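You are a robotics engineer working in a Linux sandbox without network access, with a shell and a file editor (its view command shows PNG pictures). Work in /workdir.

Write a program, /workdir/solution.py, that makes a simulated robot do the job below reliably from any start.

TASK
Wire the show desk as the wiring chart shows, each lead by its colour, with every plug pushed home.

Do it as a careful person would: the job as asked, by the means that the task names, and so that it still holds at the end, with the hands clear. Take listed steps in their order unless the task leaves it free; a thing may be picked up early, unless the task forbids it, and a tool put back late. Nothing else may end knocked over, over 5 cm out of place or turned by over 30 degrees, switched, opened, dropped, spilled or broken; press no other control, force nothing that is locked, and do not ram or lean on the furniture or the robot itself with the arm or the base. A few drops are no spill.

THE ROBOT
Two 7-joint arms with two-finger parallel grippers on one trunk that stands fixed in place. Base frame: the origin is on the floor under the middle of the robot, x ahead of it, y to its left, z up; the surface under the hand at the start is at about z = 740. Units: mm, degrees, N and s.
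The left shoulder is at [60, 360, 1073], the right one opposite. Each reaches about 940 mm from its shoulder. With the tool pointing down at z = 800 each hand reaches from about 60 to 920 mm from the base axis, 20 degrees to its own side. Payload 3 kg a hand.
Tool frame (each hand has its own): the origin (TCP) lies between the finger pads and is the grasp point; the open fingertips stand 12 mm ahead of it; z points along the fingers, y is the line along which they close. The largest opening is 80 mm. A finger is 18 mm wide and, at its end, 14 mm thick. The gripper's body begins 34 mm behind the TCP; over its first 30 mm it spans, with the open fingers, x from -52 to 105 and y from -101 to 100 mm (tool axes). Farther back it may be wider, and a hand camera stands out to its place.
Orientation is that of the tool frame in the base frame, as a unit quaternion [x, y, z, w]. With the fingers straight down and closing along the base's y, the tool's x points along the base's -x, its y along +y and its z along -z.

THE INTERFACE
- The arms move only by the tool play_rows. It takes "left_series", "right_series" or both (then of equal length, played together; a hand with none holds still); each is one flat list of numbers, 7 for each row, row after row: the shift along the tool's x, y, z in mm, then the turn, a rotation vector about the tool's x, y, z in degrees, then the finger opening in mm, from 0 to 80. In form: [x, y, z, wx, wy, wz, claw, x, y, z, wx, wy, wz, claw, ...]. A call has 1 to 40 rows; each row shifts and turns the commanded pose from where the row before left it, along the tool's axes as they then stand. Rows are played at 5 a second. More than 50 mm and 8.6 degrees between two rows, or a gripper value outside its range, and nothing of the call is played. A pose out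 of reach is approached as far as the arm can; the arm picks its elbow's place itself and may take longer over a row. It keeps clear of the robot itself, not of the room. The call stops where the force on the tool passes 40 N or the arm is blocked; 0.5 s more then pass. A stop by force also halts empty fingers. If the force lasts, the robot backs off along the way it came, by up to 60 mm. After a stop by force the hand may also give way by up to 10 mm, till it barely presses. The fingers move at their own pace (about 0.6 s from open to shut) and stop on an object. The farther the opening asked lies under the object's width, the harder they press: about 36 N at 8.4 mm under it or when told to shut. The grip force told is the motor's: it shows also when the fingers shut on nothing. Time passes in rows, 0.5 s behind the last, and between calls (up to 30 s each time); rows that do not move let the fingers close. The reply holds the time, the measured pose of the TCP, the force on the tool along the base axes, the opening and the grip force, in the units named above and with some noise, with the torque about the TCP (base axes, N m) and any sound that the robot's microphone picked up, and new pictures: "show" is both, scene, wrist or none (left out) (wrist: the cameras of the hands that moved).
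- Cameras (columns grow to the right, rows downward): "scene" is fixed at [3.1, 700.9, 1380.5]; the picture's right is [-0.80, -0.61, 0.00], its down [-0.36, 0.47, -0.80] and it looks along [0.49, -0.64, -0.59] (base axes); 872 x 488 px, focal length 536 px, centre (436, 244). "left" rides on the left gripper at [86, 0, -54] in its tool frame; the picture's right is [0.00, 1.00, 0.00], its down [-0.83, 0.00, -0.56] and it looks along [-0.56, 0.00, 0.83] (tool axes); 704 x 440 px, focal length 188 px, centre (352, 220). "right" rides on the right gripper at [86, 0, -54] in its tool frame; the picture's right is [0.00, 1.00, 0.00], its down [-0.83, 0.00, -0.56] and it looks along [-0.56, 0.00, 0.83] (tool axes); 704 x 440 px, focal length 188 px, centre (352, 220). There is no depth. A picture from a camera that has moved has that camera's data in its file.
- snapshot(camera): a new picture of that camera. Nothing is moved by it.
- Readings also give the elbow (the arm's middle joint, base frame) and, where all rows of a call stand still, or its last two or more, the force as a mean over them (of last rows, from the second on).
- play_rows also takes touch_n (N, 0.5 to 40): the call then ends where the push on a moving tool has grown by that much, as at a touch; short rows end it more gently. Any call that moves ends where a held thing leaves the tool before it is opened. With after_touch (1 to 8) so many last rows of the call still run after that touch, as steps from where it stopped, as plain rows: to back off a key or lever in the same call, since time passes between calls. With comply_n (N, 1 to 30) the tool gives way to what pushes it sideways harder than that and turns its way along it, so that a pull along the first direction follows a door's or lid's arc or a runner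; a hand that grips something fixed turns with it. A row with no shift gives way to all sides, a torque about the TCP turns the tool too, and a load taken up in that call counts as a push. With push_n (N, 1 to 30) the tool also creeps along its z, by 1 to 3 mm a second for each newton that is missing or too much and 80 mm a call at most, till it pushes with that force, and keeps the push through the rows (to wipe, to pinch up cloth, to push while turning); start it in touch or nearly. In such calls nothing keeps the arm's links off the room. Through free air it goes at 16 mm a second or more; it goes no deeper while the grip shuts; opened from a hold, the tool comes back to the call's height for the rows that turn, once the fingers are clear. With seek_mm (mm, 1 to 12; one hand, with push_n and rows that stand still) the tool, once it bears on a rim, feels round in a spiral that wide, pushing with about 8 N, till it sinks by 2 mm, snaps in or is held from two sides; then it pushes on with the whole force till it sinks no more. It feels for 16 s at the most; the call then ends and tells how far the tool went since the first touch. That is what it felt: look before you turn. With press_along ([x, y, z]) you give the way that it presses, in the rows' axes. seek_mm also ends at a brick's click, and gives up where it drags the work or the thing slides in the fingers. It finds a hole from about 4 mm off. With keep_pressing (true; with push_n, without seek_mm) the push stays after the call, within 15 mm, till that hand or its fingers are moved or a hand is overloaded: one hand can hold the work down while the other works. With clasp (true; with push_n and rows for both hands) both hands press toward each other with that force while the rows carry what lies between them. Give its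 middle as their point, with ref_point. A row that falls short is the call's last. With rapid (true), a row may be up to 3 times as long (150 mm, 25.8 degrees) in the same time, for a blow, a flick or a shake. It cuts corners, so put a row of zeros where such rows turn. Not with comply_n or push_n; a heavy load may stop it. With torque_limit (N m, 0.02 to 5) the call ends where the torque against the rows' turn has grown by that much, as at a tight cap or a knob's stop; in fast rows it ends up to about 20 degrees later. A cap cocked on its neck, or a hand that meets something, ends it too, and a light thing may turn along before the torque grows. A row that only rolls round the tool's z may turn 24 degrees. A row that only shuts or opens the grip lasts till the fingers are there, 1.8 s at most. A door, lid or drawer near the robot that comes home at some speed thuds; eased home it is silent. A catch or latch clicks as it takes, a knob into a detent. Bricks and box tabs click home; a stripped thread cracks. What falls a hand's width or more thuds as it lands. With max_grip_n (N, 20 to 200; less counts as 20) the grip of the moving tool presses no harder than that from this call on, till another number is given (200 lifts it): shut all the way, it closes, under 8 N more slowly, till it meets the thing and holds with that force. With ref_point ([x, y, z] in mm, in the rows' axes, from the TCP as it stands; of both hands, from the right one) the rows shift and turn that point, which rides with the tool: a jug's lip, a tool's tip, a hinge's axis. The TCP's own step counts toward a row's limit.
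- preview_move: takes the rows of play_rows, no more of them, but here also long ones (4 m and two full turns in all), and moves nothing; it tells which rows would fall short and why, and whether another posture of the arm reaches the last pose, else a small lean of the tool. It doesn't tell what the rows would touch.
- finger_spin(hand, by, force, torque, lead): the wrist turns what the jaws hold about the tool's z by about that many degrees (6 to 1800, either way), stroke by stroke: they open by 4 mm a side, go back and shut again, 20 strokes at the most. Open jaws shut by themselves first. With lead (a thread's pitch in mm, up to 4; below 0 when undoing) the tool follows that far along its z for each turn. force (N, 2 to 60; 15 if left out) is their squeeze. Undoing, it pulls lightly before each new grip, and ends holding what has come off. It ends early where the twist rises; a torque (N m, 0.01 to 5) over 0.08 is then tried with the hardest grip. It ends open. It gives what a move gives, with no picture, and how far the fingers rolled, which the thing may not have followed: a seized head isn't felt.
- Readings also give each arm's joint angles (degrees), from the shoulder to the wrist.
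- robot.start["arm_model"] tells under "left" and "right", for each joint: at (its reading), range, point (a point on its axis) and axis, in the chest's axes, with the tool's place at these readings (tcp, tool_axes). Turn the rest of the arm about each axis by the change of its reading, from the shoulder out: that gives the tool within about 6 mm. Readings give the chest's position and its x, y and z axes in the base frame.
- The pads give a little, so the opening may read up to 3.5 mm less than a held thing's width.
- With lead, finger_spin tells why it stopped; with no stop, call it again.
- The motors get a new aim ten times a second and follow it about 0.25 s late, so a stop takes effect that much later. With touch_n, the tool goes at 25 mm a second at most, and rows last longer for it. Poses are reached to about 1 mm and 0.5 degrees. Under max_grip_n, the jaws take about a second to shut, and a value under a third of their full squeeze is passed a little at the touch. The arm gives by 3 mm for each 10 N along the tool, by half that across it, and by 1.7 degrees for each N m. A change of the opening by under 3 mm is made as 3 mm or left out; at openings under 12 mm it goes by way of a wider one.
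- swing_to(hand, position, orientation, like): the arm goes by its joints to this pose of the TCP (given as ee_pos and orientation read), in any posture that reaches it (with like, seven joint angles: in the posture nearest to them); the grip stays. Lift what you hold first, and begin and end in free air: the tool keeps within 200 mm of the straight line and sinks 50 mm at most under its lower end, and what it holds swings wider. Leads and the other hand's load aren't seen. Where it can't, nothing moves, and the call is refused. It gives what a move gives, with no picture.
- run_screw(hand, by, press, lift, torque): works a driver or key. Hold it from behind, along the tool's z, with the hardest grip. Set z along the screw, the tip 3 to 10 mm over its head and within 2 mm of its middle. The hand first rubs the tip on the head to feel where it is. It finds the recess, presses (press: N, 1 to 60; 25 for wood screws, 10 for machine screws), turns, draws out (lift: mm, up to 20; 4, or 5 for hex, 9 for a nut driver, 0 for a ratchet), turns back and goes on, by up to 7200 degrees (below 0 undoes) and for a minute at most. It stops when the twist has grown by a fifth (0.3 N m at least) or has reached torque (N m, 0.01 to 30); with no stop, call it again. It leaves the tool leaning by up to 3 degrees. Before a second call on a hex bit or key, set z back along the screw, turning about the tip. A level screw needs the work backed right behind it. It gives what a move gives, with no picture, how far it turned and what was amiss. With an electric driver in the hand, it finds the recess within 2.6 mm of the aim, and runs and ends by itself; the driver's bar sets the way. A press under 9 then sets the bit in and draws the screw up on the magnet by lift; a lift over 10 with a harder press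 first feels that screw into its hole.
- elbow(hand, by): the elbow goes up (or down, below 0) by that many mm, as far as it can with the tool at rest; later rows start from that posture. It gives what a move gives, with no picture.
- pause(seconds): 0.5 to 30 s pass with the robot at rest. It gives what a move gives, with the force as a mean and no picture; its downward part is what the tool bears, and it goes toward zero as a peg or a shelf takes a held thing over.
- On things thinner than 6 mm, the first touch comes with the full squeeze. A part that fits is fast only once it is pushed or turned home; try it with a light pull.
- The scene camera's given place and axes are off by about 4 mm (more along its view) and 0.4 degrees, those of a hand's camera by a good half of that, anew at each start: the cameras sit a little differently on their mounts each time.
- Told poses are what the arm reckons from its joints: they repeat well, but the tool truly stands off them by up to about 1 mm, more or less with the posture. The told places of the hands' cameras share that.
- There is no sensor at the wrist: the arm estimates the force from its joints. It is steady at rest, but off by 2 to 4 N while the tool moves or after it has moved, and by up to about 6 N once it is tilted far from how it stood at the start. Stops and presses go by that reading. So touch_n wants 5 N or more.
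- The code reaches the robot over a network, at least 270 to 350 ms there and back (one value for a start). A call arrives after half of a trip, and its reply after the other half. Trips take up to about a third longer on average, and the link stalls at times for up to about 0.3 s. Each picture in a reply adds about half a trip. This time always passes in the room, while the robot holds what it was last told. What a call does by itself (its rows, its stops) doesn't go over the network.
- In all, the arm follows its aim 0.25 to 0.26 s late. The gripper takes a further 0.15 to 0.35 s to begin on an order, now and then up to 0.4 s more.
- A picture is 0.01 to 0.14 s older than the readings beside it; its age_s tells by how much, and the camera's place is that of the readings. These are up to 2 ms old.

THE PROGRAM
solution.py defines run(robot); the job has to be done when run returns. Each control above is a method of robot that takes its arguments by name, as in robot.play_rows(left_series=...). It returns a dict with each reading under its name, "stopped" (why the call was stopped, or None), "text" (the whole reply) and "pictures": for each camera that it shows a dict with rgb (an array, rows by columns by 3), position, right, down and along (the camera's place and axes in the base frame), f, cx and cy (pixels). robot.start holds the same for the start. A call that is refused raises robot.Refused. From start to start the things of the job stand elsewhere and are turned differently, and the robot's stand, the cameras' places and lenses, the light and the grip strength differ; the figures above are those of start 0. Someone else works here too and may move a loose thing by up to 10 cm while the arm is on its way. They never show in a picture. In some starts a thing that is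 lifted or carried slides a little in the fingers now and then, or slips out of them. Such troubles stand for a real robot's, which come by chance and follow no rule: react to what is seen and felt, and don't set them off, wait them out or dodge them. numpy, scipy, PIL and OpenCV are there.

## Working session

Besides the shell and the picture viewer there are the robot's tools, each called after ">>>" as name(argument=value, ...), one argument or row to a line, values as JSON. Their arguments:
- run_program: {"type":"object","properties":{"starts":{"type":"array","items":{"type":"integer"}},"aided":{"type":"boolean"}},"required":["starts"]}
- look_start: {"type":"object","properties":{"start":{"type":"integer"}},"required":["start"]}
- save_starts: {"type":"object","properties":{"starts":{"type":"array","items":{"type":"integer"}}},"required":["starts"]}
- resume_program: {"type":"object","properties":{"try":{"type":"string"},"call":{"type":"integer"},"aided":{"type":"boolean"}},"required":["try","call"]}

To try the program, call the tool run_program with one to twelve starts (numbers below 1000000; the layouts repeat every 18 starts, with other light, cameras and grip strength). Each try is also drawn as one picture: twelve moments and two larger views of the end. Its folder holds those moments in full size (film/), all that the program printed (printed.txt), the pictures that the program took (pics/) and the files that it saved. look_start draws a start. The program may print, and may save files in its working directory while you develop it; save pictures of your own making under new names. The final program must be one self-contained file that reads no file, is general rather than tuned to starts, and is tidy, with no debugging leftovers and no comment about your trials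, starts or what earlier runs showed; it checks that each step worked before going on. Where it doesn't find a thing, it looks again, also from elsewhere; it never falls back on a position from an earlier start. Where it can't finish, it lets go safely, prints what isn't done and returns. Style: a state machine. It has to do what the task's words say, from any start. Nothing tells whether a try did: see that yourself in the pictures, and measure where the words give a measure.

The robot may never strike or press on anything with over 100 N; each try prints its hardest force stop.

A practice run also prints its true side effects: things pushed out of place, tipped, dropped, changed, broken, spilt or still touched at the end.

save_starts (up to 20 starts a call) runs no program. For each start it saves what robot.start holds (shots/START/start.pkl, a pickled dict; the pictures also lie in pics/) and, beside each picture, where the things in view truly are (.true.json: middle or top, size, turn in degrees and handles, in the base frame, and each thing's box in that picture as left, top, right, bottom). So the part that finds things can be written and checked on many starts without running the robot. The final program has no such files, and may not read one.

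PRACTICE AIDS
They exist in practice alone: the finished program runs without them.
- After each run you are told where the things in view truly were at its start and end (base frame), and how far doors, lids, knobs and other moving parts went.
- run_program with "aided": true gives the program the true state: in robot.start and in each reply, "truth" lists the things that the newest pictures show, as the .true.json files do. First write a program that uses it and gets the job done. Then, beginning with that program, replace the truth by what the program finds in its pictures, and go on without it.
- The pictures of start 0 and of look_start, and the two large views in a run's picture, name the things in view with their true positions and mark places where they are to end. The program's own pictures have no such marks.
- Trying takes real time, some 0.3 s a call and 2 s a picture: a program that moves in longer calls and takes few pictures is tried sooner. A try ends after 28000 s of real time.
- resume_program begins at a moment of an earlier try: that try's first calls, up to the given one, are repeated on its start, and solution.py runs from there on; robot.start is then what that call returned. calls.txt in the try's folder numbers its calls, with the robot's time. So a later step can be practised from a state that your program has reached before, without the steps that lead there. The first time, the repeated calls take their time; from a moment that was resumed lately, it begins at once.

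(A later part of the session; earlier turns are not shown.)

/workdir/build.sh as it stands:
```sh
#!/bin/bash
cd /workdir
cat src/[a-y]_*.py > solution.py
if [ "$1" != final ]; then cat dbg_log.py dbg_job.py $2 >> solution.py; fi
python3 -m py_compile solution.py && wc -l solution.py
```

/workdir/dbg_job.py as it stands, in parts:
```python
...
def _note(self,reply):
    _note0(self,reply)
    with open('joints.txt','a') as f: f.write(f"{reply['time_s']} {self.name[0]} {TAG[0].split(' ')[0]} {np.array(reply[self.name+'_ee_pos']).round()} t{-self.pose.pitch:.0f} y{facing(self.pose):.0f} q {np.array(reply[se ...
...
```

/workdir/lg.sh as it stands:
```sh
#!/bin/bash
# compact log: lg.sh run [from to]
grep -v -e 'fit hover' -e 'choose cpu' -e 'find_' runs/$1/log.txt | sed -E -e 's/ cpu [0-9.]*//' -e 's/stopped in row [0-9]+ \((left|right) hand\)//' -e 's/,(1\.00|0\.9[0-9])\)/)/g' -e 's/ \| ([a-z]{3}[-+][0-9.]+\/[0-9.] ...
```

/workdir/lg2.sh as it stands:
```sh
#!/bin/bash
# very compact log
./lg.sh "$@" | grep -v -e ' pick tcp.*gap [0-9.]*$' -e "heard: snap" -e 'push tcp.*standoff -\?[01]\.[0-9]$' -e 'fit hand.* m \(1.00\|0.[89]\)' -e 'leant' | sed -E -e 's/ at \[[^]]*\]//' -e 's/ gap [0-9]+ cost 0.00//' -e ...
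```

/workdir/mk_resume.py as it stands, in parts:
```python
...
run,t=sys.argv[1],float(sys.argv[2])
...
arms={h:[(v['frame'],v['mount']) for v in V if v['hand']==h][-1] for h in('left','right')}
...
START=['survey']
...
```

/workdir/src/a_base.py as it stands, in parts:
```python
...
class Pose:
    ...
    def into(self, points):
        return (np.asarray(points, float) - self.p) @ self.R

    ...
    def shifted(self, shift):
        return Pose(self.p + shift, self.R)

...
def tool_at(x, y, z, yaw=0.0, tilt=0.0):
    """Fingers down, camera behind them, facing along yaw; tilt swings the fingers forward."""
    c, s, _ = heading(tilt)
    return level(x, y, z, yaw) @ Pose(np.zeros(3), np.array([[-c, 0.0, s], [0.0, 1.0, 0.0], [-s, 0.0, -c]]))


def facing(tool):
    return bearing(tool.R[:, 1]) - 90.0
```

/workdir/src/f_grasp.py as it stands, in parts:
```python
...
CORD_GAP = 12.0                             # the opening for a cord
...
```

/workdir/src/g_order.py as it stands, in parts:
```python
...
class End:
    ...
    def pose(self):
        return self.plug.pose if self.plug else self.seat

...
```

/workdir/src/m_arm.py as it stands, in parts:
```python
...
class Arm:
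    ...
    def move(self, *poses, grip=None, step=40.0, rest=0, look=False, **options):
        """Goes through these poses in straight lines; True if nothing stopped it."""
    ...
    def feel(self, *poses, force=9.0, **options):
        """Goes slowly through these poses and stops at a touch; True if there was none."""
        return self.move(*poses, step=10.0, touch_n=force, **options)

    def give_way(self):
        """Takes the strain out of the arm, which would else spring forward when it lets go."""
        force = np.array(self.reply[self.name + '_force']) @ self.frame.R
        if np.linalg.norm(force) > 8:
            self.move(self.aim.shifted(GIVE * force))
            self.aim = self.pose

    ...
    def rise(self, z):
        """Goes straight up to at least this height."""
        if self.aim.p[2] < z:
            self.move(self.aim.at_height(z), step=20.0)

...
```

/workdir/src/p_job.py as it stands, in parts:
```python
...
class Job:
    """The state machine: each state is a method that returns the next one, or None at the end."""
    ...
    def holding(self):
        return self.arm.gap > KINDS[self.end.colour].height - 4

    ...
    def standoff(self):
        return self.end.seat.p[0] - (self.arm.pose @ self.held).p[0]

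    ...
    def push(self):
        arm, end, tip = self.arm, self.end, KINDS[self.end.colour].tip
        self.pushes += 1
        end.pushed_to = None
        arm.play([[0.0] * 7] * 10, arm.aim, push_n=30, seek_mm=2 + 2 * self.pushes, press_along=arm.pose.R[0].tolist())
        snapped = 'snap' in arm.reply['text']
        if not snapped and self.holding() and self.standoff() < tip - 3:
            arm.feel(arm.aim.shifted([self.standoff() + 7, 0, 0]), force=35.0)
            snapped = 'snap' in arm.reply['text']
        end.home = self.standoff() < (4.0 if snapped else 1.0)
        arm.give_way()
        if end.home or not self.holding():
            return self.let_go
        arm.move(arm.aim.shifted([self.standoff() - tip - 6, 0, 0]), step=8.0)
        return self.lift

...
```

```bash
cd /workdir && head -3 runs/017_start45/calls.txt | cut -c1-200; awk '{print}' runs/017_start45/calls.txt | grep -n -E ' (48[0-9]|49[0-9]|50[0-3])\.[0-9]' | cut -c1-200; cat mk_resume.py; ls *.py; grep -E '^(48[0-9]|49[0-9]|50[0-3])\.' runs/017_start45/joints.txt | cut -c1-100
```

```text
1 3.1 s swing_to
2 5.8 s swing_to
3 7.1 s play_rows
198:198 481.3 s play_rows
199:199 483.7 s play_rows
200:200 486.0 s play_rows
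201:201 487.3 s play_rows
202:202 497.5 s play_rows
203:203 499.6 s play_rows
204:204 501.3 s play_rows
205:205 502.4 s play_rows
# mk_resume.py run time [exp.py]: builds solution.py so that it goes on from the survey that ended at that time
import sys,json,re,os
run,t=sys.argv[1],float(sys.argv[2])
V=[json.loads(l) for l in open(f'runs/{run}/views.jsonl')]; L=open(f'runs/{run}/log.txt').read().split('\n')
arms={h:[(v['frame'],v['mount']) for v in V if v['hand']==h][-1] for h in('left','right')}
sy={n:float(y) for n,y in re.findall(r'([A-Z][md])(-?[0-9.]+)',[l for l in L if 'find_sockets' in l and 'survey' in l][0])}
home=set()
for l in L:
    m=re.match(r'([0-9.]+) (survey|choose|push)',l)
    if not m or float(m.group(1))>t+.01: continue
    if m.group(2)=='survey':
        for n,v in re.findall(r'([A-Z][md])([(=?])',l.split('|')[0]): (home.add if v=='=' else home.discard)(n)
    if m.group(2)=='choose': cur=l.split()[2]
    if m.group(2)=='push' and 'let_go' in l: home.add(cur)
hand=[l.split()[1] for l in open(f'runs/{run}/joints.txt') if float(l.split()[0])<=t+.01][-1]
open('v/resume.py','w').write(f'''
def _restore(self):
    CN=dict(Y='yellow',G='green',R='red',O='orange',K='black',B='blue')
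    for a in self.arms:
        fr,mo={arms}[a.name]; a.frame=level(*fr); a.mount=np.array(mo); a._note(self.robot.start); a.aim=a.pose
    for c in 'YGROKB':
        p=[End(CN[c],n,self.arms[c in 'OKB'],{sy}[c+n[0]]) for n in ('mixer','device')]; p[0].partner,p[1].partner=p[1],p[0]; self.ends+=p
    for e in self.ends:
        if _nm(e) in {sorted(home)}: e.home=True; e.tries=1; e.plug=Plug(e.colour,e.seat)
    self.arm=self.arms[{hand=='r'}]
    return getattr(self,START[0])
START=['survey']
Job.find_desk=_restore
'''+(open(sys.argv[3]).read() if sys.argv[3:] else ''))
os.system('./build.sh dbg v/resume.py')
print([l[:90] for l in open(f'runs/{run}/calls.txt') if f'{t:.1f}' in l],sorted(home),hand)
cm.py
dbg_job.py
dbg_log.py
dev.py
exp_elbow.py
exp_roll.py
exp_skew.py
kin.py
lay.py
lib0.py
mk_resume.py
mont.py
picks.py
solution.py
sv.py
t1.py
t10.py
t11.py
t12.py
t2.py
t3.py
t4.py
t5.py
t6.py
t7.py
t8.py
t9.py
t_blk.py
t_cases.py
t_cross.py
t_drag.py
t_elb.py
t_end.py
t_hook.py
t_lay.py
t_m.py
t_plan.py
t_reg.py
t_seat.py
t_seat2.py
t_tl.py
t_tr.py
t_tugs.py
util.py
481.3 r carry [ 534 -204  820] t-25 y-0 q [ 18  27  -2 118   9  58  10] e [ 269 -295 1316]
483.7 r line_up [ 610 -204  815] t10 y0 q [ 24  27  -7 128   2  16  16] e [ 262 -283 1318]
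486.0 r line_up [ 611 -205  779] t9 y0 q [ 23  32  -6 127   3  12  15] e [ 282 -276 1297]
487.3 r line_up [ 613 -204  779] t9 y0 q [ 23  32  -6 126   3  12  15] e [ 283 -276 1296]
497.5 r push [ 627 -205  779] t8 y2 q [ 22  34  -6 123   2  16  14] e [ 289 -277 1291]
499.6 r let_go [ 627 -205  779] t8 y2 q [ 22  34  -6 123   2  16  14] e [ 289 -277 1290]
501.3 r let_go [ 624 -205  830] t8 y2 q [ 23  26  -7 125   1  21  14] e [ 261 -286 1320]
502.4 r survey [ 624 -205  829] t8 y2 q [ 23  26  -7 125   1  21  14] e [ 261 -286 1320]
```

```bash
cd /workdir && cat > exp_fin.py <<'E'
def _exp(self):
    arm=self.arms[1]; arm.grip=0
    def show(tag):
        r=self.robot.play_rows(right_series=[0,0,0,0,0,0,arm.grip]*3,show='wrist'); arm._note(r)
        T=[t for t in r.get('truth',[]) if 'black' in t['name'] and 'plug' in t['name']]
        print(tag,arm.pose.p.round(2),'aim',arm.aim.p.round(2),r['right_force'],[(arm.frame.into(t['centre']).round(1).tolist(),t['yaw']) for t in T],r['stopped'])
    show('start')
    arm.feel(arm.aim.shifted([7,0,0]),force=15.0); print(arm.reply['text'][-420:]); print(arm.pose.p,arm.reply['right_force'])
    arm.give_way(); print(arm.pose.p,arm.reply['right_force'])
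    show('after')
    arm.move(grip=max(arm.gap + 6, CORD_GAP), rest=2); show('open')
    arm.rise(90); show('up')
    return None
Job.exp=_exp; START[0]='exp'
E
python3 mk_resume.py 017_start45 497.5 exp_fin.py
```

```text
1592 solution.py
['202 497.5 s play_rows\n'] ['Gm', 'Kd', 'Km', 'Rd', 'Rm', 'Yd', 'Ym'] r
```

>>> resume_program(
  try="017_start45",
  call=202,
  aided=true,
)

```text
start 45: the program ran to its end; ended at 509 s after 7 calls; force stops 0; side effects: none; picture: runs/018_start45/film.png
truly, at the start (base frame, mm): yellow lead middle [396.0, 242.0, 743.0]; yellow plug middle [517.0, 282.0, 746.0], turned -85.0 degrees; yellow plug middle [522.0, 222.0, 746.0], turned -85.0 degrees; green lead middle [389.0, 365.0, 743.0]; green plug middle [518.0, 383.0, 747.0], turned -95.0 degrees; green plug middle [512.0, 323.0, 747.0], turned -95.0 degrees; red lead middle [456.0, 119.0, 743.0]; red plug middle [584.0, 148.0, 747.0], turned -91.0 degrees; red plug middle [583.0, 88.0, 747.0], turned -90.0 degrees; orange lead middle [382.0, -75.0, 743.0]; orange plug middle [507.0, -49.0, 745.0], turned -92.0 degrees; orange plug middle [505.0, -109.0, 745.0], turned -92.0 degrees; black lead middle [468.0, 2.0, 743.0]; black plug middle [595.0, 4.0, 746.0], turned -100.0 degrees; black plug middle [585.0, -55.0, 746.0], turned -100.0 degrees; blue lead middle [420.0, -260.0, 743.0]
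truly, at the end (base frame, mm): yellow lead middle [530.0, 298.0, 757.0]; yellow plug middle [630.0, 447.0, 772.0], turned -89.0 degrees; yellow plug middle [630.0, 190.0, 772.0], turned -90.0 degrees; green lead middle [479.0, 206.0, 750.0]; green plug middle [491.0, 340.0, 747.0], turned -35.0 degrees; green plug middle [632.0, 152.0, 772.0], turned -91.0 degrees; red lead middle [534.0, 194.0, 760.0]; red plug middle [641.0, 310.0, 772.0], turned -89.0 degrees; red plug middle [641.0, 114.0, 772.0], turned -90.0 degrees; orange lead middle [382.0, -75.0, 743.0]; orange plug middle [507.0, -49.0, 745.0], turned -92.0 degrees; orange plug middle [505.0, -109.0, 745.0], turned -92.0 degrees; black lead middle [521.0, -79.0, 758.0]; black plug middle [631.0, 38.0, 772.0], turned -90.0 degrees; black plug middle [629.0, -205.0, 771.0], turned -88.0 degrees; blue lead middle [420.0, -260.0, 743.0]
start [ -17.4 -260.9   38.8] aim [ -17.4 -260.9   38.8] [5.7, 0.2, -1.1] [([-13.0, -18.0, 32.0], -90.0), ([-15.1, -261.0, 31.0], -88.0)] None
oint angles: [21.9, 33.7, -5.8, 122.8, 1.8, 16.1, 13.6]
right_elbow: [289.0, -277.0, 1290.0]
right joints allow a turn about the tool's z of: [140.0, -270.0]
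chest position: [-0.1, -0.1, 1072.9]
chest axes: [[1.0, 0.0, 0.0], [0.0, 1.0, 0.0], [0.0, 0.0, 1.0]]
stopped in row 1 (right hand): the force on the tool changed by as much as was asked; the commanded pose now lies on the row's line, as far along as the tool got
[ -17.3 -260.9   38.7] [-1.0, -0.3, 0.2]
[ -17.3 -260.9   38.7] [-1.0, -0.3, 0.2]
after [ -17.3 -260.9   38.7] aim [ -17.3 -260.9   38.7] [-0.7, -0.1, 0.7] [([-13.0, -18.0, 32.0], -90.0), ([-15.1, -261.0, 31.0], -88.0)] None
open [ -17.3 -260.9   38.7] aim [ -17.3 -260.9   38.7] [-0.8, 0.1, 1.1] [([-13.0, -18.0, 32.0], -90.0), ([-15.1, -261.0, 31.0], -88.0)] None
up [ -16.9 -261.2   89.3] aim [ -17.3 -260.9   90. ] [-0.7, 0.1, -0.2] [([-13.0, -18.0, 32.0], -90.0), ([-15.1, -261.0, 31.0], -88.0)] None
left: ['Gd', 'Om', 'Od', 'Bm', 'Bd']
```

```bash
cd /workdir && cat > exp_fin.py <<'E'
def _exp(self):
    arm=self.arms[1]; arm.grip=0
    def show(tag):
        r=self.robot.play_rows(right_series=[0,0,0,0,0,0,arm.grip]*3,show='wrist'); arm._note(r)
        T=[t for t in r.get('truth',[]) if 'black' in t['name'] and 'plug' in t['name']]
        print(tag,arm.pose.p.round(2),'%.1f'%facing(arm.pose),'aim',arm.aim.p.round(2),r['right_force'],r['right_torque'],[(arm.frame.into(t['centre']).round(1).tolist(),t['yaw']) for t in T][1:],r['stopped'])
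    show('start')
    for k in range(3):
        arm.move(arm.aim.shifted([2,0,0]),rest=2); print([l for l in arm.reply['text'].split('\n') if l.startswith(('heard','stopped'))]); show('push%d'%k)
    arm.move(tool_at(arm.aim.p[0],-259.4,arm.aim.p[2]+0.5,0,-arm.aim.pitch),rest=2); show('square')
    arm.give_way(); show('after')
    arm.move(grip=max(arm.gap + 6, CORD_GAP), rest=2); show('open')
    arm.rise(90); show('up')
    return None
Job.exp=_exp; START[0]='exp'
E
python3 mk_resume.py 017_start45 497.5 exp_fin.py; grep find_sockets runs/017_start45/log.txt | cut -c1-400
```

```text
1593 solution.py
['202 497.5 s play_rows\n'] ['Gm', 'Kd', 'Km', 'Rd', 'Rm', 'Yd', 'Ym'] r
7.1 find_chart {'yellow': (1, 0), 'green': (2, 1), 'red': (3, 2), 'orange': (4, 3), 'black': (5, 4), 'blue': (7, 5)} -> find_sockets
69.1 find_sockets [643.9  56.  740. ] -0.15 [-2.8  1.1 -1.  -0.1 -0.  -0.1] [644.  56. 740.] 0.03 [-0.5 -0.5 -3.3 -0.1 -0.1  0.2] Ym132.8 Yd390.0 Gm94.8 Gd344.1 Rm56.8 Rd252.9 Om20.1 Od-170.8 Km-17.8 Kd-260.8 Bm-93.7 Bd-350.7 -> survey
```

>>> resume_program(
  try="017_start45",
  call=202,
  aided=true,
)

```text
start 45: the program ran to its end; ended at 522 s after 15 calls; force stops 0; side effects: none; picture: runs/019_start45/film.png
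truly, at the start (base frame, mm): yellow lead middle [396.0, 242.0, 743.0]; yellow plug middle [517.0, 282.0, 746.0], turned -85.0 degrees; yellow plug middle [522.0, 222.0, 746.0], turned -85.0 degrees; green lead middle [389.0, 365.0, 743.0]; green plug middle [518.0, 383.0, 747.0], turned -95.0 degrees; green plug middle [512.0, 323.0, 747.0], turned -95.0 degrees; red lead middle [456.0, 119.0, 743.0]; red plug middle [584.0, 148.0, 747.0], turned -91.0 degrees; red plug middle [583.0, 88.0, 747.0], turned -90.0 degrees; orange lead middle [382.0, -75.0, 743.0]; orange plug middle [507.0, -49.0, 745.0], turned -92.0 degrees; orange plug middle [505.0, -109.0, 745.0], turned -92.0 degrees; black lead middle [468.0, 2.0, 743.0]; black plug middle [595.0, 4.0, 746.0], turned -100.0 degrees; black plug middle [585.0, -55.0, 746.0], turned -100.0 degrees; blue lead middle [420.0, -260.0, 743.0]
truly, at the end (base frame, mm): yellow lead middle [530.0, 298.0, 757.0]; yellow plug middle [630.0, 447.0, 772.0], turned -89.0 degrees; yellow plug middle [630.0, 190.0, 772.0], turned -90.0 degrees; green lead middle [479.0, 206.0, 750.0]; green plug middle [491.0, 340.0, 747.0], turned -35.0 degrees; green plug middle [632.0, 152.0, 772.0], turned -91.0 degrees; red lead middle [534.0, 194.0, 760.0]; red plug middle [641.0, 310.0, 772.0], turned -89.0 degrees; red plug middle [641.0, 114.0, 772.0], turned -90.0 degrees; orange lead middle [382.0, -75.0, 743.0]; orange plug middle [507.0, -49.0, 745.0], turned -92.0 degrees; orange plug middle [505.0, -109.0, 745.0], turned -92.0 degrees; black lead middle [521.0, -78.0, 758.0]; black plug middle [631.0, 38.0, 772.0], turned -90.0 degrees; black plug middle [629.0, -205.0, 772.0], turned -90.0 degrees; blue lead middle [420.0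, -260.0, 743.0]
start [ -17.4 -260.9   38.8] 1.9 aim [ -17.4 -260.9   38.8] [5.7, 0.2, -1.1] [0.07, -0.14, -0.21] [([-15.1, -261.0, 31.0], -88.0)] None
[]
push0 [ -17.4 -261.    38.8] 1.9 aim [ -15.4 -260.9   38.8] [1.9, 0.6, 0.4] [0.09, -0.13, -0.19] [([-15.1, -261.0, 31.0], -88.0)] None
[]
push1 [ -17.4 -260.9   38.8] 1.9 aim [ -17.4 -260.9   38.8] [-5.5, -0.1, 4.2] [0.08, -0.19, -0.21] [([-15.1, -261.0, 31.0], -88.0)] None
[]
push2 [ -17.3 -260.9   38.8] 1.9 aim [ -15.4 -260.9   38.8] [-11.7, -1.0, 6.6] [0.07, -0.19, -0.22] [([-15.1, -261.0, 32.0], -88.0)] None
square [ -17.  -260.1   38.7] -0.2 aim [ -15.4 -259.4   39.3] [-12.4, -3.3, 5.3] [0.2, -0.24, -0.12] [([-15.1, -261.0, 32.0], -90.0)] None
after [ -17.  -260.2   38.7] -0.1 aim [ -17.  -260.2   38.7] [-1.3, -0.8, -1.4] [0.21, -0.2, -0.05] [([-15.1, -261.0, 31.0], -90.0)] None
open [ -17.7 -260.7   40.4] -0.1 aim [ -17.  -260.2   38.7] [0.1, -0.3, 1.3] [0.14, -0.11, 0.02] [([-15.1, -261.0, 32.0], -90.0)] None
up [ -17.  -260.6   91. ] -0.1 aim [ -17.  -260.2   90. ] [-1.4, 0.2, 0.8] [0.14, -0.08, -0.23] [([-15.1, -261.0, 32.0], -90.0)] None
left: ['Gd', 'Om', 'Od', 'Bm', 'Bd']
```

```bash
cd /workdir && cat > exp_fin.py <<'E'
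def _exp(self):
    arm=self.arms[1]; arm.grip=0
    def show(tag):
        print([l[:60] for l in arm.reply['text'].split('\n') if l.startswith(('heard','stopped'))],arm.reply['right_force'],end=' ')
        r=self.robot.play_rows(right_series=[0,0,0,0,0,0,arm.grip]*3,show='wrist'); arm._note(r)
        T=[t for t in r.get('truth',[]) if 'black' in t['name'] and 'plug' in t['name']]
        print(tag,arm.pose.p.round(2),'%.1f'%facing(arm.pose),r['right_force'],[(t['centre'],t['yaw']) for t in T][1:],r['stopped'])
    def row(dx,**k):
        self.robot.play_rows(right_series=[*(np.array([dx,0,0])@arm.pose.R),0,0,0,0]+[0,0,0,0,0,0,0]*2,**k)
    show('start')
    for k in range(6):
        row(2.0); show('push%d'%k)
    for k in range(9):
        row(-2.0); show('pull%d'%k)
    return None
Job.exp=_exp; START[0]='exp'
E
python3 mk_resume.py 017_start45 497.5 exp_fin.py
```

```text
1594 solution.py
['202 497.5 s play_rows\n'] ['Gm', 'Kd', 'Km', 'Rd', 'Rm', 'Yd', 'Ym'] r
```

>>> resume_program(
  try="017_start45",
  call=202,
  aided=true,
)

```text
start 45: the program ran to its end; ended at 548 s after 31 calls; force stops 0; side effects: sd black lead b is still touched; picture: runs/020_start45/film.png
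truly, at the start (base frame, mm): yellow lead middle [396.0, 242.0, 743.0]; yellow plug middle [517.0, 282.0, 746.0], turned -85.0 degrees; yellow plug middle [522.0, 222.0, 746.0], turned -85.0 degrees; green lead middle [389.0, 365.0, 743.0]; green plug middle [518.0, 383.0, 747.0], turned -95.0 degrees; green plug middle [512.0, 323.0, 747.0], turned -95.0 degrees; red lead middle [456.0, 119.0, 743.0]; red plug middle [584.0, 148.0, 747.0], turned -91.0 degrees; red plug middle [583.0, 88.0, 747.0], turned -90.0 degrees; orange lead middle [382.0, -75.0, 743.0]; orange plug middle [507.0, -49.0, 745.0], turned -92.0 degrees; orange plug middle [505.0, -109.0, 745.0], turned -92.0 degrees; black lead middle [468.0, 2.0, 743.0]; black plug middle [595.0, 4.0, 746.0], turned -100.0 degrees; black plug middle [585.0, -55.0, 746.0], turned -100.0 degrees; blue lead middle [420.0, -260.0, 743.0]
truly, at the end (base frame, mm): yellow lead middle [530.0, 298.0, 757.0]; yellow plug middle [630.0, 447.0, 772.0], turned -89.0 degrees; yellow plug middle [630.0, 190.0, 772.0], turned -90.0 degrees; green lead middle [479.0, 206.0, 750.0]; green plug middle [491.0, 340.0, 747.0], turned -35.0 degrees; green plug middle [632.0, 152.0, 772.0], turned -91.0 degrees; red lead middle [534.0, 194.0, 760.0]; red plug middle [641.0, 310.0, 772.0], turned -89.0 degrees; red plug middle [641.0, 114.0, 772.0], turned -90.0 degrees; orange lead middle [382.0, -75.0, 743.0]; orange plug middle [507.0, -49.0, 745.0], turned -92.0 degrees; orange plug middle [505.0, -109.0, 745.0], turned -92.0 degrees; black lead middle [517.0, -79.0, 757.0]; black plug middle [631.0, 38.0, 772.0], turned -90.0 degrees; black plug middle [620.0, -206.0, 771.0], turned -88.0 degrees; blue lead middle [420.0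, -260.0, 743.0]
['heard: snap', 'stopped in row 10 (right hand): it sank and bears again, or '] [5.1, 0.3, -0.6] start [ -17.4 -260.9   38.8] 1.9 [5.7, 0.3, -1.2] [([629.0, -205.0, 771.0], -88.0)] None
[] [5.7, 0.3, -1.2] push0 [ -17.4 -261.    38.8] 1.9 [1.9, 0.6, 0.4] [([629.0, -205.0, 771.0], -88.0)] None
[] [1.9, 0.6, 0.4] push1 [ -17.4 -260.9   38.8] 1.9 [-5.5, -0.1, 4.2] [([629.0, -205.0, 771.0], -88.0)] None
[] [-5.5, -0.1, 4.2] push2 [ -17.3 -260.9   38.8] 1.9 [-11.7, -0.8, 6.5] [([629.0, -205.0, 772.0], -88.0)] None
[] [-11.7, -0.8, 6.5] push3 [ -16.3 -260.9   38.5] 1.9 [-15.8, -1.3, 7.1] [([630.0, -205.0, 771.0], -88.0)] None
[] [-15.8, -1.3, 7.1] push4 [ -15.9 -260.9   38.9] 1.8 [-18.1, -0.6, 6.7] [([631.0, -205.0, 771.0], -88.0)] None
[] [-18.1, -0.6, 6.7] push5 [ -15.7 -260.8   38.8] 1.8 [-23.7, -0.5, 8.2] [([631.0, -205.0, 771.0], -88.0)] None
[] [-23.7, -0.5, 8.2] pull0 [ -15.8 -260.8   38.8] 1.8 [-17.3, 0.4, 6.5] [([631.0, -205.0, 771.0], -88.0)] None
[] [-17.3, 0.4, 6.5] pull1 [ -15.8 -260.8   38.7] 1.8 [-13.5, 0.0, 5.3] [([631.0, -205.0, 771.0], -88.0)] None
[] [-13.5, 0.0, 5.3] pull2 [ -15.8 -260.9   38.7] 1.9 [-7.2, 0.6, 3.3] [([631.0, -205.0, 771.0], -88.0)] None
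[] [-7.2, 0.6, 3.3] pull3 [ -15.9 -260.9   38.6] 1.8 [-0.3, 0.0, 0.5] [([631.0, -205.0, 771.0], -88.0)] None
[] [-0.3, 0.0, 0.5] pull4 [ -15.9 -260.9   38.5] 1.8 [5.8, 0.8, -1.4] [([631.0, -205.0, 771.0], -88.0)] None
[] [5.8, 0.8, -1.4] pull5 [ -16.  -260.9   38.5] 1.8 [9.8, 0.3, -2.4] [([630.0, -205.0, 771.0], -88.0)] None
[] [9.8, 0.3, -2.4] pull6 [ -16.6 -260.9   38.5] 1.8 [14.7, 1.3, -3.2] [([630.0, -205.0, 771.0], -88.0)] None
[] [14.7, 1.3, -3.2] pull7 [ -19.4 -261.1   38.4] 1.8 [14.2, 2.3, -3.5] [([627.0, -206.0, 771.0], -88.0)] None
[] [14.2, 2.3, -3.5] pull8 [ -25.8 -261.3   38.5] 1.9 [1.2, -0.1, 0.7] [([620.0, -206.0, 771.0], -88.0)] None
left: ['Gd', 'Om', 'Od', 'Bm', 'Bd']
```

```bash
cd /workdir && python3 - <<'E'
import re
p='src/p_job.py'; s=open(p).read()
old=s[s.index("        snapped = 'snap' in arm.reply['text']\n        if not snapped"):s.index("        end.home = self.standoff()")]
new="""        snapped = 'snap' in arm.reply['text']
        if self.holding() and self.standoff() < tip - 3:
            # The search may end at the snap, which comes a little before the plug is home.
            arm.feel(arm.aim.shifted([max(self.standoff() + 10, 1), 0, 0]), force=35.0)
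            snapped = snapped or 'snap' in arm.reply['text']
"""
open(p,'w').write(s.replace(old,new))
E
./lg.sh 017_start47 | grep -v -e "heard: snap" | awk 'NR>8' | cut -c1-200 | head -90
```

```text
153.0 pick tcp [-77. 380. 14.7] yaw 36.2 tilt 12.2 gap 15.4
 fit hand [-0.2 0.1 0.8] [-0.5 -1.6 -1.2] m 0.94 v 27
168.2 push tcp [-14.7 343.5 40.3] yaw 1.2 tilt 10.6 gap 15.4 standoff -2.0
181.4 survey v28 Ym(-133,155,7.4,-31) Yd(-103,207,7.4,-30) Gm= Gd= Rm(-87,18,9.6,-2) Rd(-86,78,9.1,-1)
181.4 choose Yd try1 at [-105.8 208.9 14.5] yaw -30 tilt 8 gap 30 cost 0.00 UNDER | Ym:X Rd:0.6
193.0 pick tcp [-106. 208.8 14.3] yaw -30.4 tilt 7.9 gap 20.2
 fit hand [-0.3 0.1 -1.3] [-1.2 0.8 -1.2] m 0.95 v 32
218.2 push tcp [-16.7 389.5 41.6] yaw 1.3 tilt 7.0 gap 20.2 standoff 0.1
231.6 survey v33 Ym(-127,141,8.3,-50) Yd= Gm= Gd= Rm(-88,19,10.2,-1) Rd(-86,78,9.6,-2)
231.6 choose Ym try1 at [-188. 337.6 14.6] yaw -9 tilt -10 gap 12 cost 1.42 TUG to [-145.2 439. 21.6] UNDER | Ym:X Rd:0.1 -> tug
249.4 tug tcp [-145.4 439. 15.6] yaw -20.8 tilt -9.8 gap 3.0
263.0 survey v36 Ym(-183,230,8.7,-75,0.85) Yd= Gm= Gd= Rm(-88,18,10.1,-1) Rd(-86,78,9.4,-1)
279.2 survey v39 Om(-62,-161,6.5,-17) Od(-80,-218,6.5,-19) Km(-133,-30,6.2,25) Kd(-129,-70,6.4,23) Bm(-101,-298,6.7,-30) Bd(-130,-351,6.6,-30)
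279.2 choose Kd try1 at [-132.2 -71.2 14.3] yaw 23 tilt 8 gap 22 cost 0.00 | Ym:X Rd:0.1
291.3 pick tcp [-132.1 -71.3 13.9] yaw 22.8 tilt 8.2 gap 11.9
 fit hand [ 0.2 -1.1 0.3] [ 0. 0.4 -0.9] m 0.92 v 43
306.7 push tcp [ -16.2 -261.9 39.3] yaw 0.5 tilt 7.5 gap 11.9 standoff -0.9
320.3 survey v44 Om(-62,-161,6.8,-16) Od(-80,-218,6.9,-19) Km(-132,-34,6.8,54) Kd= Bm(-101,-298,7.2,-30) Bd(-130,-350,7.1,-30)
320.3 choose Km try1 at [-133.3 -36.1 14.3] yaw 54 tilt 8 gap 22 cost 0.00 | Ym:X Rd:0.1 Bm:0.3
332.1 pick tcp [-133.6 -36.2 14.1] yaw 53.9 tilt 7.9 gap 11.9
 fit hand [ 0. -0.8 1. ] [-0. -1.5 1.1] m 0.50 v 48
346.9 push tcp [-15.9 -19.3 40. ] yaw 0.1 tilt 6.1 gap 11.9 standoff -1.1
362.9 survey v49 Om(-61,-161,6.3,-17) Od(-80,-218,6.4,-19) Km= Kd= Bm(-101,-298,6.6,-30) Bd(-130,-351,6.4,-30)
362.9 choose Od try1 at [ -82.9 -216.8 14.3] yaw -19 tilt 8 gap 22 cost 0.08 UNDER | Ym:X Rd:0.1 Od:0.1
374.3 pick tcp [ -82.4 -217.1 14. ] yaw -18.8 tilt 8.1 gap 16.2
 fit hand [-0.6 -0.7 1.8] [ 1. -16.6 1.5] m 0.79 v 53
382.3 carry -> lay_down
 ! 387.8 [-120.3 -152. 17.6] F [0.0, -0.4, 1.7] gap 16.2 [": TOUCH
387.8 lay_down tcp [-120.3 -152. 17.6] yaw -1.4 tilt -7.9 gap 16.2
401.7 survey v54 Om(-113,-153,9.5,18) Od(-82,-178,6.4,-13) Km= Kd= Bm(-101,-298,6.6,-30) Bd(-130,-351,6.4,-30)
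401.7 choose Od try2 at [ -85.1 -177.3 14.3] yaw -13 tilt 8 gap 26 cost 0.00 UNDER | Ym:X Rd:0.1 Om:X
414.0 pick tcp [ -85.1 -177.7 14.5] yaw -12.8 tilt 7.7 gap 16.2
 fit hand [ 0. -0.8 -0.7] [-0.6 0.4 0.7] m 1.00 v 58
430.9 push tcp [ -15.7 -172.2 41.1] yaw -0.4 tilt 7.0 gap 16.2 standoff -1.1
444.8 survey v59 Om(-62,-122,10.4,48) Od= Km= Kd= Bm(-101,-298,6.8,-30) Bd(-130,-351,6.7,-30)
460.0 survey v62 Ym(-183,230,8.3,-76,0.85) Yd= Gm= Gd= Rm(-88,18,9.6,-1) Rd(-86,78,9.1,-1)
460.0 choose Ym try2 at [-194.4 281.6 15.9] yaw -76 tilt -25 gap 12 cost 1.04 TUG to [-211.1 359.8 22.9] UNDER | Ym:X Rd:0.1 Om:0.4 -> tug
477.4 tug tcp [-211.2 360.2 18.1] yaw -75.5 tilt -24.9 gap 2.7
491.4 survey v65 Ym(-214,283,7.9,-81,0.77) Yd= Gm= Gd= Rm(-88,18,9.6,-1) Rd(-86,78,9.3,-1)
491.4 choose Ym try3 at [-214.3 285.5 16.2] yaw -81 tilt -20 gap 30 cost 0.60 | Ym:0.6 Rd:0.1 Om:0.4
504.3 pick tcp [-214.2 285.3 16.7] yaw -81.5 tilt -20.0 gap 20.2
 fit hand [-0.2 0.2 -5.5] [-0.1 1. 1.5] m 0.92 v 69
509.4 carry -> lay_down
 ! 513.5 [-69. 193.6 60.4] F [-0.7, 1.0, -0.3] gap 20.2 [": TOUCH
513.5 lay_down tcp [-69. 193.6 60.4] yaw -1.6 tilt -40.6 gap 20.2
526.5 survey v70 Ym(-55,183,8.1,-25) Yd= Gm= Gd= Rm(-88,19,10.2,-1) Rd(-86,78,9.6,-1)
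526.5 choose Ym try4 at [-57.5 184. 15.2] yaw -19 tilt 8 gap 32 cost 0.10 UNDER | Ym:0.1 Rd:0.2 Om:0.4
538.1 pick tcp [-56.8 183.9 13.9] yaw -19.0 tilt 7.8 gap 20.5
 fit hand [ 1.1 0.1 -6. ] [-1.1 -4.6 -0.1] m 0.81 v 74
559.3 push tcp [ -9.3 132.7 46.3] yaw 0.1 tilt -0.3 gap 20.0 standoff -6.2
573.7 survey v75 Ym= Yd= Gm= Gd= Rm(-88,18,10.0,-1) Rd(-86,78,9.4,-1)
573.7 choose Rd try1 at [-93.1 78.4 15. ] yaw -1 tilt 8 gap 20 cost 0.18 | Rd:0.2 Om:0.4
584.7 pick tcp [-93. 78.6 14.9] yaw -1.6 tilt 7.7 gap 13.8
 fit hand [-0. 0.1 -1.2] [-0.3 -0.7 0.2] m 0.95 v 79
601.3 push tcp [-18.4 252.8 39.5] yaw -0.1 tilt 3.6 gap 13.8 standoff -1.9
616.0 survey v80 Ym= Yd= Gm= Gd= Rm(-87,27,9.8,-50) Rd=
616.0 choose Rm try1 at [-89.4 29.1 15.4] yaw -44 tilt 8 gap 26 cost 0.10 UNDER | Rm:0.1 Om:0.4
626.7 pick tcp [-89.6 29.1 14.6] yaw -43.7 tilt 7.9 gap 14.0
 fit hand [-0.5 0.3 -1.8] [-0.3 1.1 0.9] m 0.92 v 84
646.5 push tcp [-14. 56.6 38.7] yaw -0.3 tilt 5.5 gap 14.0 standoff -2.3
661.0 survey v85 Ym= Yd= Gm= Gd= Rm= Rd=
674.7 survey v88 Om(-62,-122,10.6,48) Od= Km= Kd= Bm(-101,-298,7.1,-30) Bd(-130,-351,6.9,-30)
674.7 choose Om try1 at [ -64. -124. 18.2] yaw 24 tilt 8 gap 36 cost 0.40 UNDER | Om:0.4
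685.8 pick tcp [ -64.4 -124.3 18.5] yaw 24.1 tilt 7.8 gap 16.5
 fit hand [ 0.3 -0.6 1.2] [-1. 0.2 0.2] m 0.89 v 92
697.1 carry -> lay_down
 ! 703.7 [-126.3 19. 14.9] F [0.5, 0.4, 0.6] gap 16.5 [": TOUCH
703.7 lay_down tcp [-126.3 19. 14.9] yaw -0.2 tilt 29.0 gap 16.5
720.0 survey v93 Om? Od= Km= Kd= Bm(-101,-298,6.8,-30) Bd(-130,-351,6.7,-30) -> survey
733.2 survey v96 Om? Od= Km(-14,-20,31.7,-0,0.82) Kd= Bm(-101,-298,7.3,-30) Bd(-130,-350,7.1,-30) -> survey
746.7 survey v99 Om(-40,-33,5.5,67,0.00) Od= Km(-13,-20,31.9,-1) Kd= Bm(-101,-298,6.5,-30) Bd(-130,-351,6.2,-30)
746.7 choose Km try2 at [-15.7 -20.3 38.5] yaw -1 tilt 8 gap 22 cost 0.00 UNDER | Om:X
757.9 pick tcp [-15.7 -19.7 39.1] yaw -0.4 tilt 8.3 gap 11.9 -> square_up
759.0 square_up tcp [-15.7 -20. 39.1] yaw 0.3 tilt 8.3 gap 11.9 -> push
 ! 767.1 [-15.3 -19.5 38.8] F [-0.9, 1.5, 0.9] gap 11.9 ['the right : [0.3, 0.3, -0.4]', ': sank; ']
 ! short 768.1 [-15.2 -19.5 38.8] [5.4 0.3]
 ! short 769.1 [-15.2 -19.5 38.8] [4.7 0.2]
769.1 push tcp [-15.2 -19.5 38.8] yaw 0.0 tilt 6.9 gap 11.9 standoff -1.6
783.8 survey v103 Om? Od= Km= Kd= Bm(-101,-298,7.1,-30) Bd(-130,-350,7.0,-30) -> survey
795.3 survey v106 Om? Od= Km= Kd= Bm(-101,-298,7.0,-30) Bd(-130,-351,6.9,-30) -> survey
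808.9 survey v109 Om(-47,-40,5.5,35,0.00) Od= Km= Kd= Bm(-100,-299,6.2,-30) Bd(-130,-351,6.2,-30)
808.9 choose Om try2 at [-108.5 -96. 14.6] yaw 51 tilt -10 gap 12 cost 0.83 TUG to [-219.8 -196.5 21.6] UNDER | Om:X -> tug
 ! 825.8 [-183.6 -163.7 22.6] F [3.2, 2.7, 0.2] gap 3.2 [": TOUCH
825.8 tug tcp [-183.6 -163.7 22.6] yaw 51.3 tilt -9.9 gap 3.2
842.6 survey v112 Om(-71,-88,10.4,35) Od= Km(-13,-22,32.2,3,0.88) Kd(-14,-262,33.0,-3) Bm(-101,-298,7.0,-30) Bd(-130,-350,6.9,-30)
842.6 choose Kd try2 at [ -16.9 -262.2 39.6] yaw -3 tilt 8 gap 22 cost 0.00 | Om:0.1
853.4 pick tcp [ -16.3 -261.7 39.3] yaw -3.0 tilt 7.9 gap 11.9 -> square_up
854.4 square_up tcp [ -16.8 -262.9 38.8] yaw 0.0 tilt 9.5 gap 11.9 -> push
 ! 862.8 [ -15.9 -262.5 38.7] F [-0.5, 1.9, -0.3] gap 11.9 ['the right : [0.7, 0.4, 0.0]', ': sank; ']
 ! short 863.9 [ -15.8 -262.5 38.7] [6.4 0.3]
```

```bash
cd /workdir && ./lg2.sh 017_start47 863 9999 | grep -v short | cut -c1-170; for r in runs/01[357]_*; do grep -H -B1 'carry -> lay_down' $r/log.txt | grep 'fit hand' | cut -c6-120; done
```

```text
880.1 v116 Om(-71,-88,10.0,35) Km(-14,-22,31.9,2,0.88) Bm(-100,-299,6.7,-30) Bd(-130,-351,6.6,-30)
880.1 > Km try3 yaw 2 UNDER | Om:0.1
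890.4 pick tcp [-16.9 -20.4 38.8] yaw 2.4 tilt 8.0 gap 11.9 -> square_up
891.5 square_up tcp [-16.9 -20. 38.7] yaw 0.3 tilt 8.5 gap 11.9 -> push
 ! 899.7 [-15.9 -19.3 38.6] F [-0.1, 0.3, 0.7] gap 11.9 ['the right : [1.0, 0.4, -0.1]', ': sank; ']
917.7 v120 Om(-71,-88,10.4,35) Bm(-101,-298,7.1,-30) Bd(-130,-350,6.9,-30)
917.7 > Om try3 yaw 29 gap 28 cost 0.10 UNDER | Om:0.1
938.6 carry -> lay_down
 ! 946.3 [-126.3 16.9 14.7] F [0.5, 0.4, 1.4] gap 16.5 [": TOUCH
946.3 lay_down tcp [-126.3 16.9 14.7] yaw -1.0 tilt 31.0 gap 16.5
963.9 v125 Om(-100,22,11.6,43) Bm(-101,-298,7.0,-30) Bd(-130,-351,6.9,-30)
963.9 > Om try4 yaw 43 tilt 8
979.4 carry -> lay_down
 ! 987.1 [-124.4 -2. 18.4] F [0.5, 0.2, -1.1] gap 16.5 [": TOUCH
987.1 lay_down tcp [-124.4 -2. 18.4] yaw 5.7 tilt 37.0 gap 16.5
1004.7 v130 Om(-101,5,11.7,44) Bm(-100,-298,6.7,-30) Bd(-130,-351,6.5,-30)
1004.7 > Om try5 yaw 44 UNDER
1023.1 carry -> lay_down
 ! 1029.8 [-126.2 17.4 22. ] F [1.3, 1.0, -0.9] gap 16.5 [": TOUCH
1029.8 lay_down tcp [-126.2 17.4 22. ] yaw -1.1 tilt 39.2 gap 16.5
1046.6 v135 Om(-71,-31,10.8,33) Bm(-101,-299,6.6,-30) Bd(-130,-351,6.4,-30)
1046.6 > Om try6 yaw 41 gap 12 cost 1.23 TUG to [-214.7 -42. 21.3] UNDER | Om:X -> tug
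1063.7 tug tcp [-214.3 -42. 16.7] yaw 3.6 tilt 8.0 gap 3.0
1077.8 v138 Om(-179,-14,6.9,39) Bm(-101,-298,6.8,-30) Bd(-130,-351,6.6,-30)
1077.8 > Om try7 yaw 39 tilt 8
1121.4 v143 Bm(-101,-298,7.0,-30) Bd(-130,-351,6.9,-30)
1121.4 > Bm try1 yaw -30 UNDER
1158.2 push tcp [-14.7 -95.1 39.3] yaw -0.1 tilt 7.6 gap 20.2 standoff -2.4
1172.2 v148 Bd(-127,-350,7.1,-56)
1172.2 > Bd try1 yaw -56 tilt 8
1212.8 v153
1226.6 v156
1230.7 finish -> None
END []
015_start30/log.txt-     fit hand [ 0.3  0.4 -3. ] [ 0.1 -2.6 -1.2] m 0.18 v 92
017_start47/log.txt-     fit hand [-0.6 -0.7  1.8] [  1.  -16.6   1.5] m 0.79 v 53
017_start47/log.txt-     fit hand [-0.2  0.2 -5.5] [-0.1  1.   1.5] m 0.92 v 69
017_start47/log.txt-     fit hand [ 0.3 -0.6  1.2] [-1.   0.2  0.2] m 0.89 v 92
017_start47/log.txt-     fit hand [ 0.  -0.5  0.1] [0.2 2.4 0.9] m 0.84 v 124
017_start47/log.txt-     fit hand [-0.1 -1.5  0.3] [ 1.5  1.7 -5.7] m 0.88 v 129
017_start47/log.txt-     fit hand [-0.2 -0.5 -0.2] [0.5 2.  1.1] m 0.86 v 134
```

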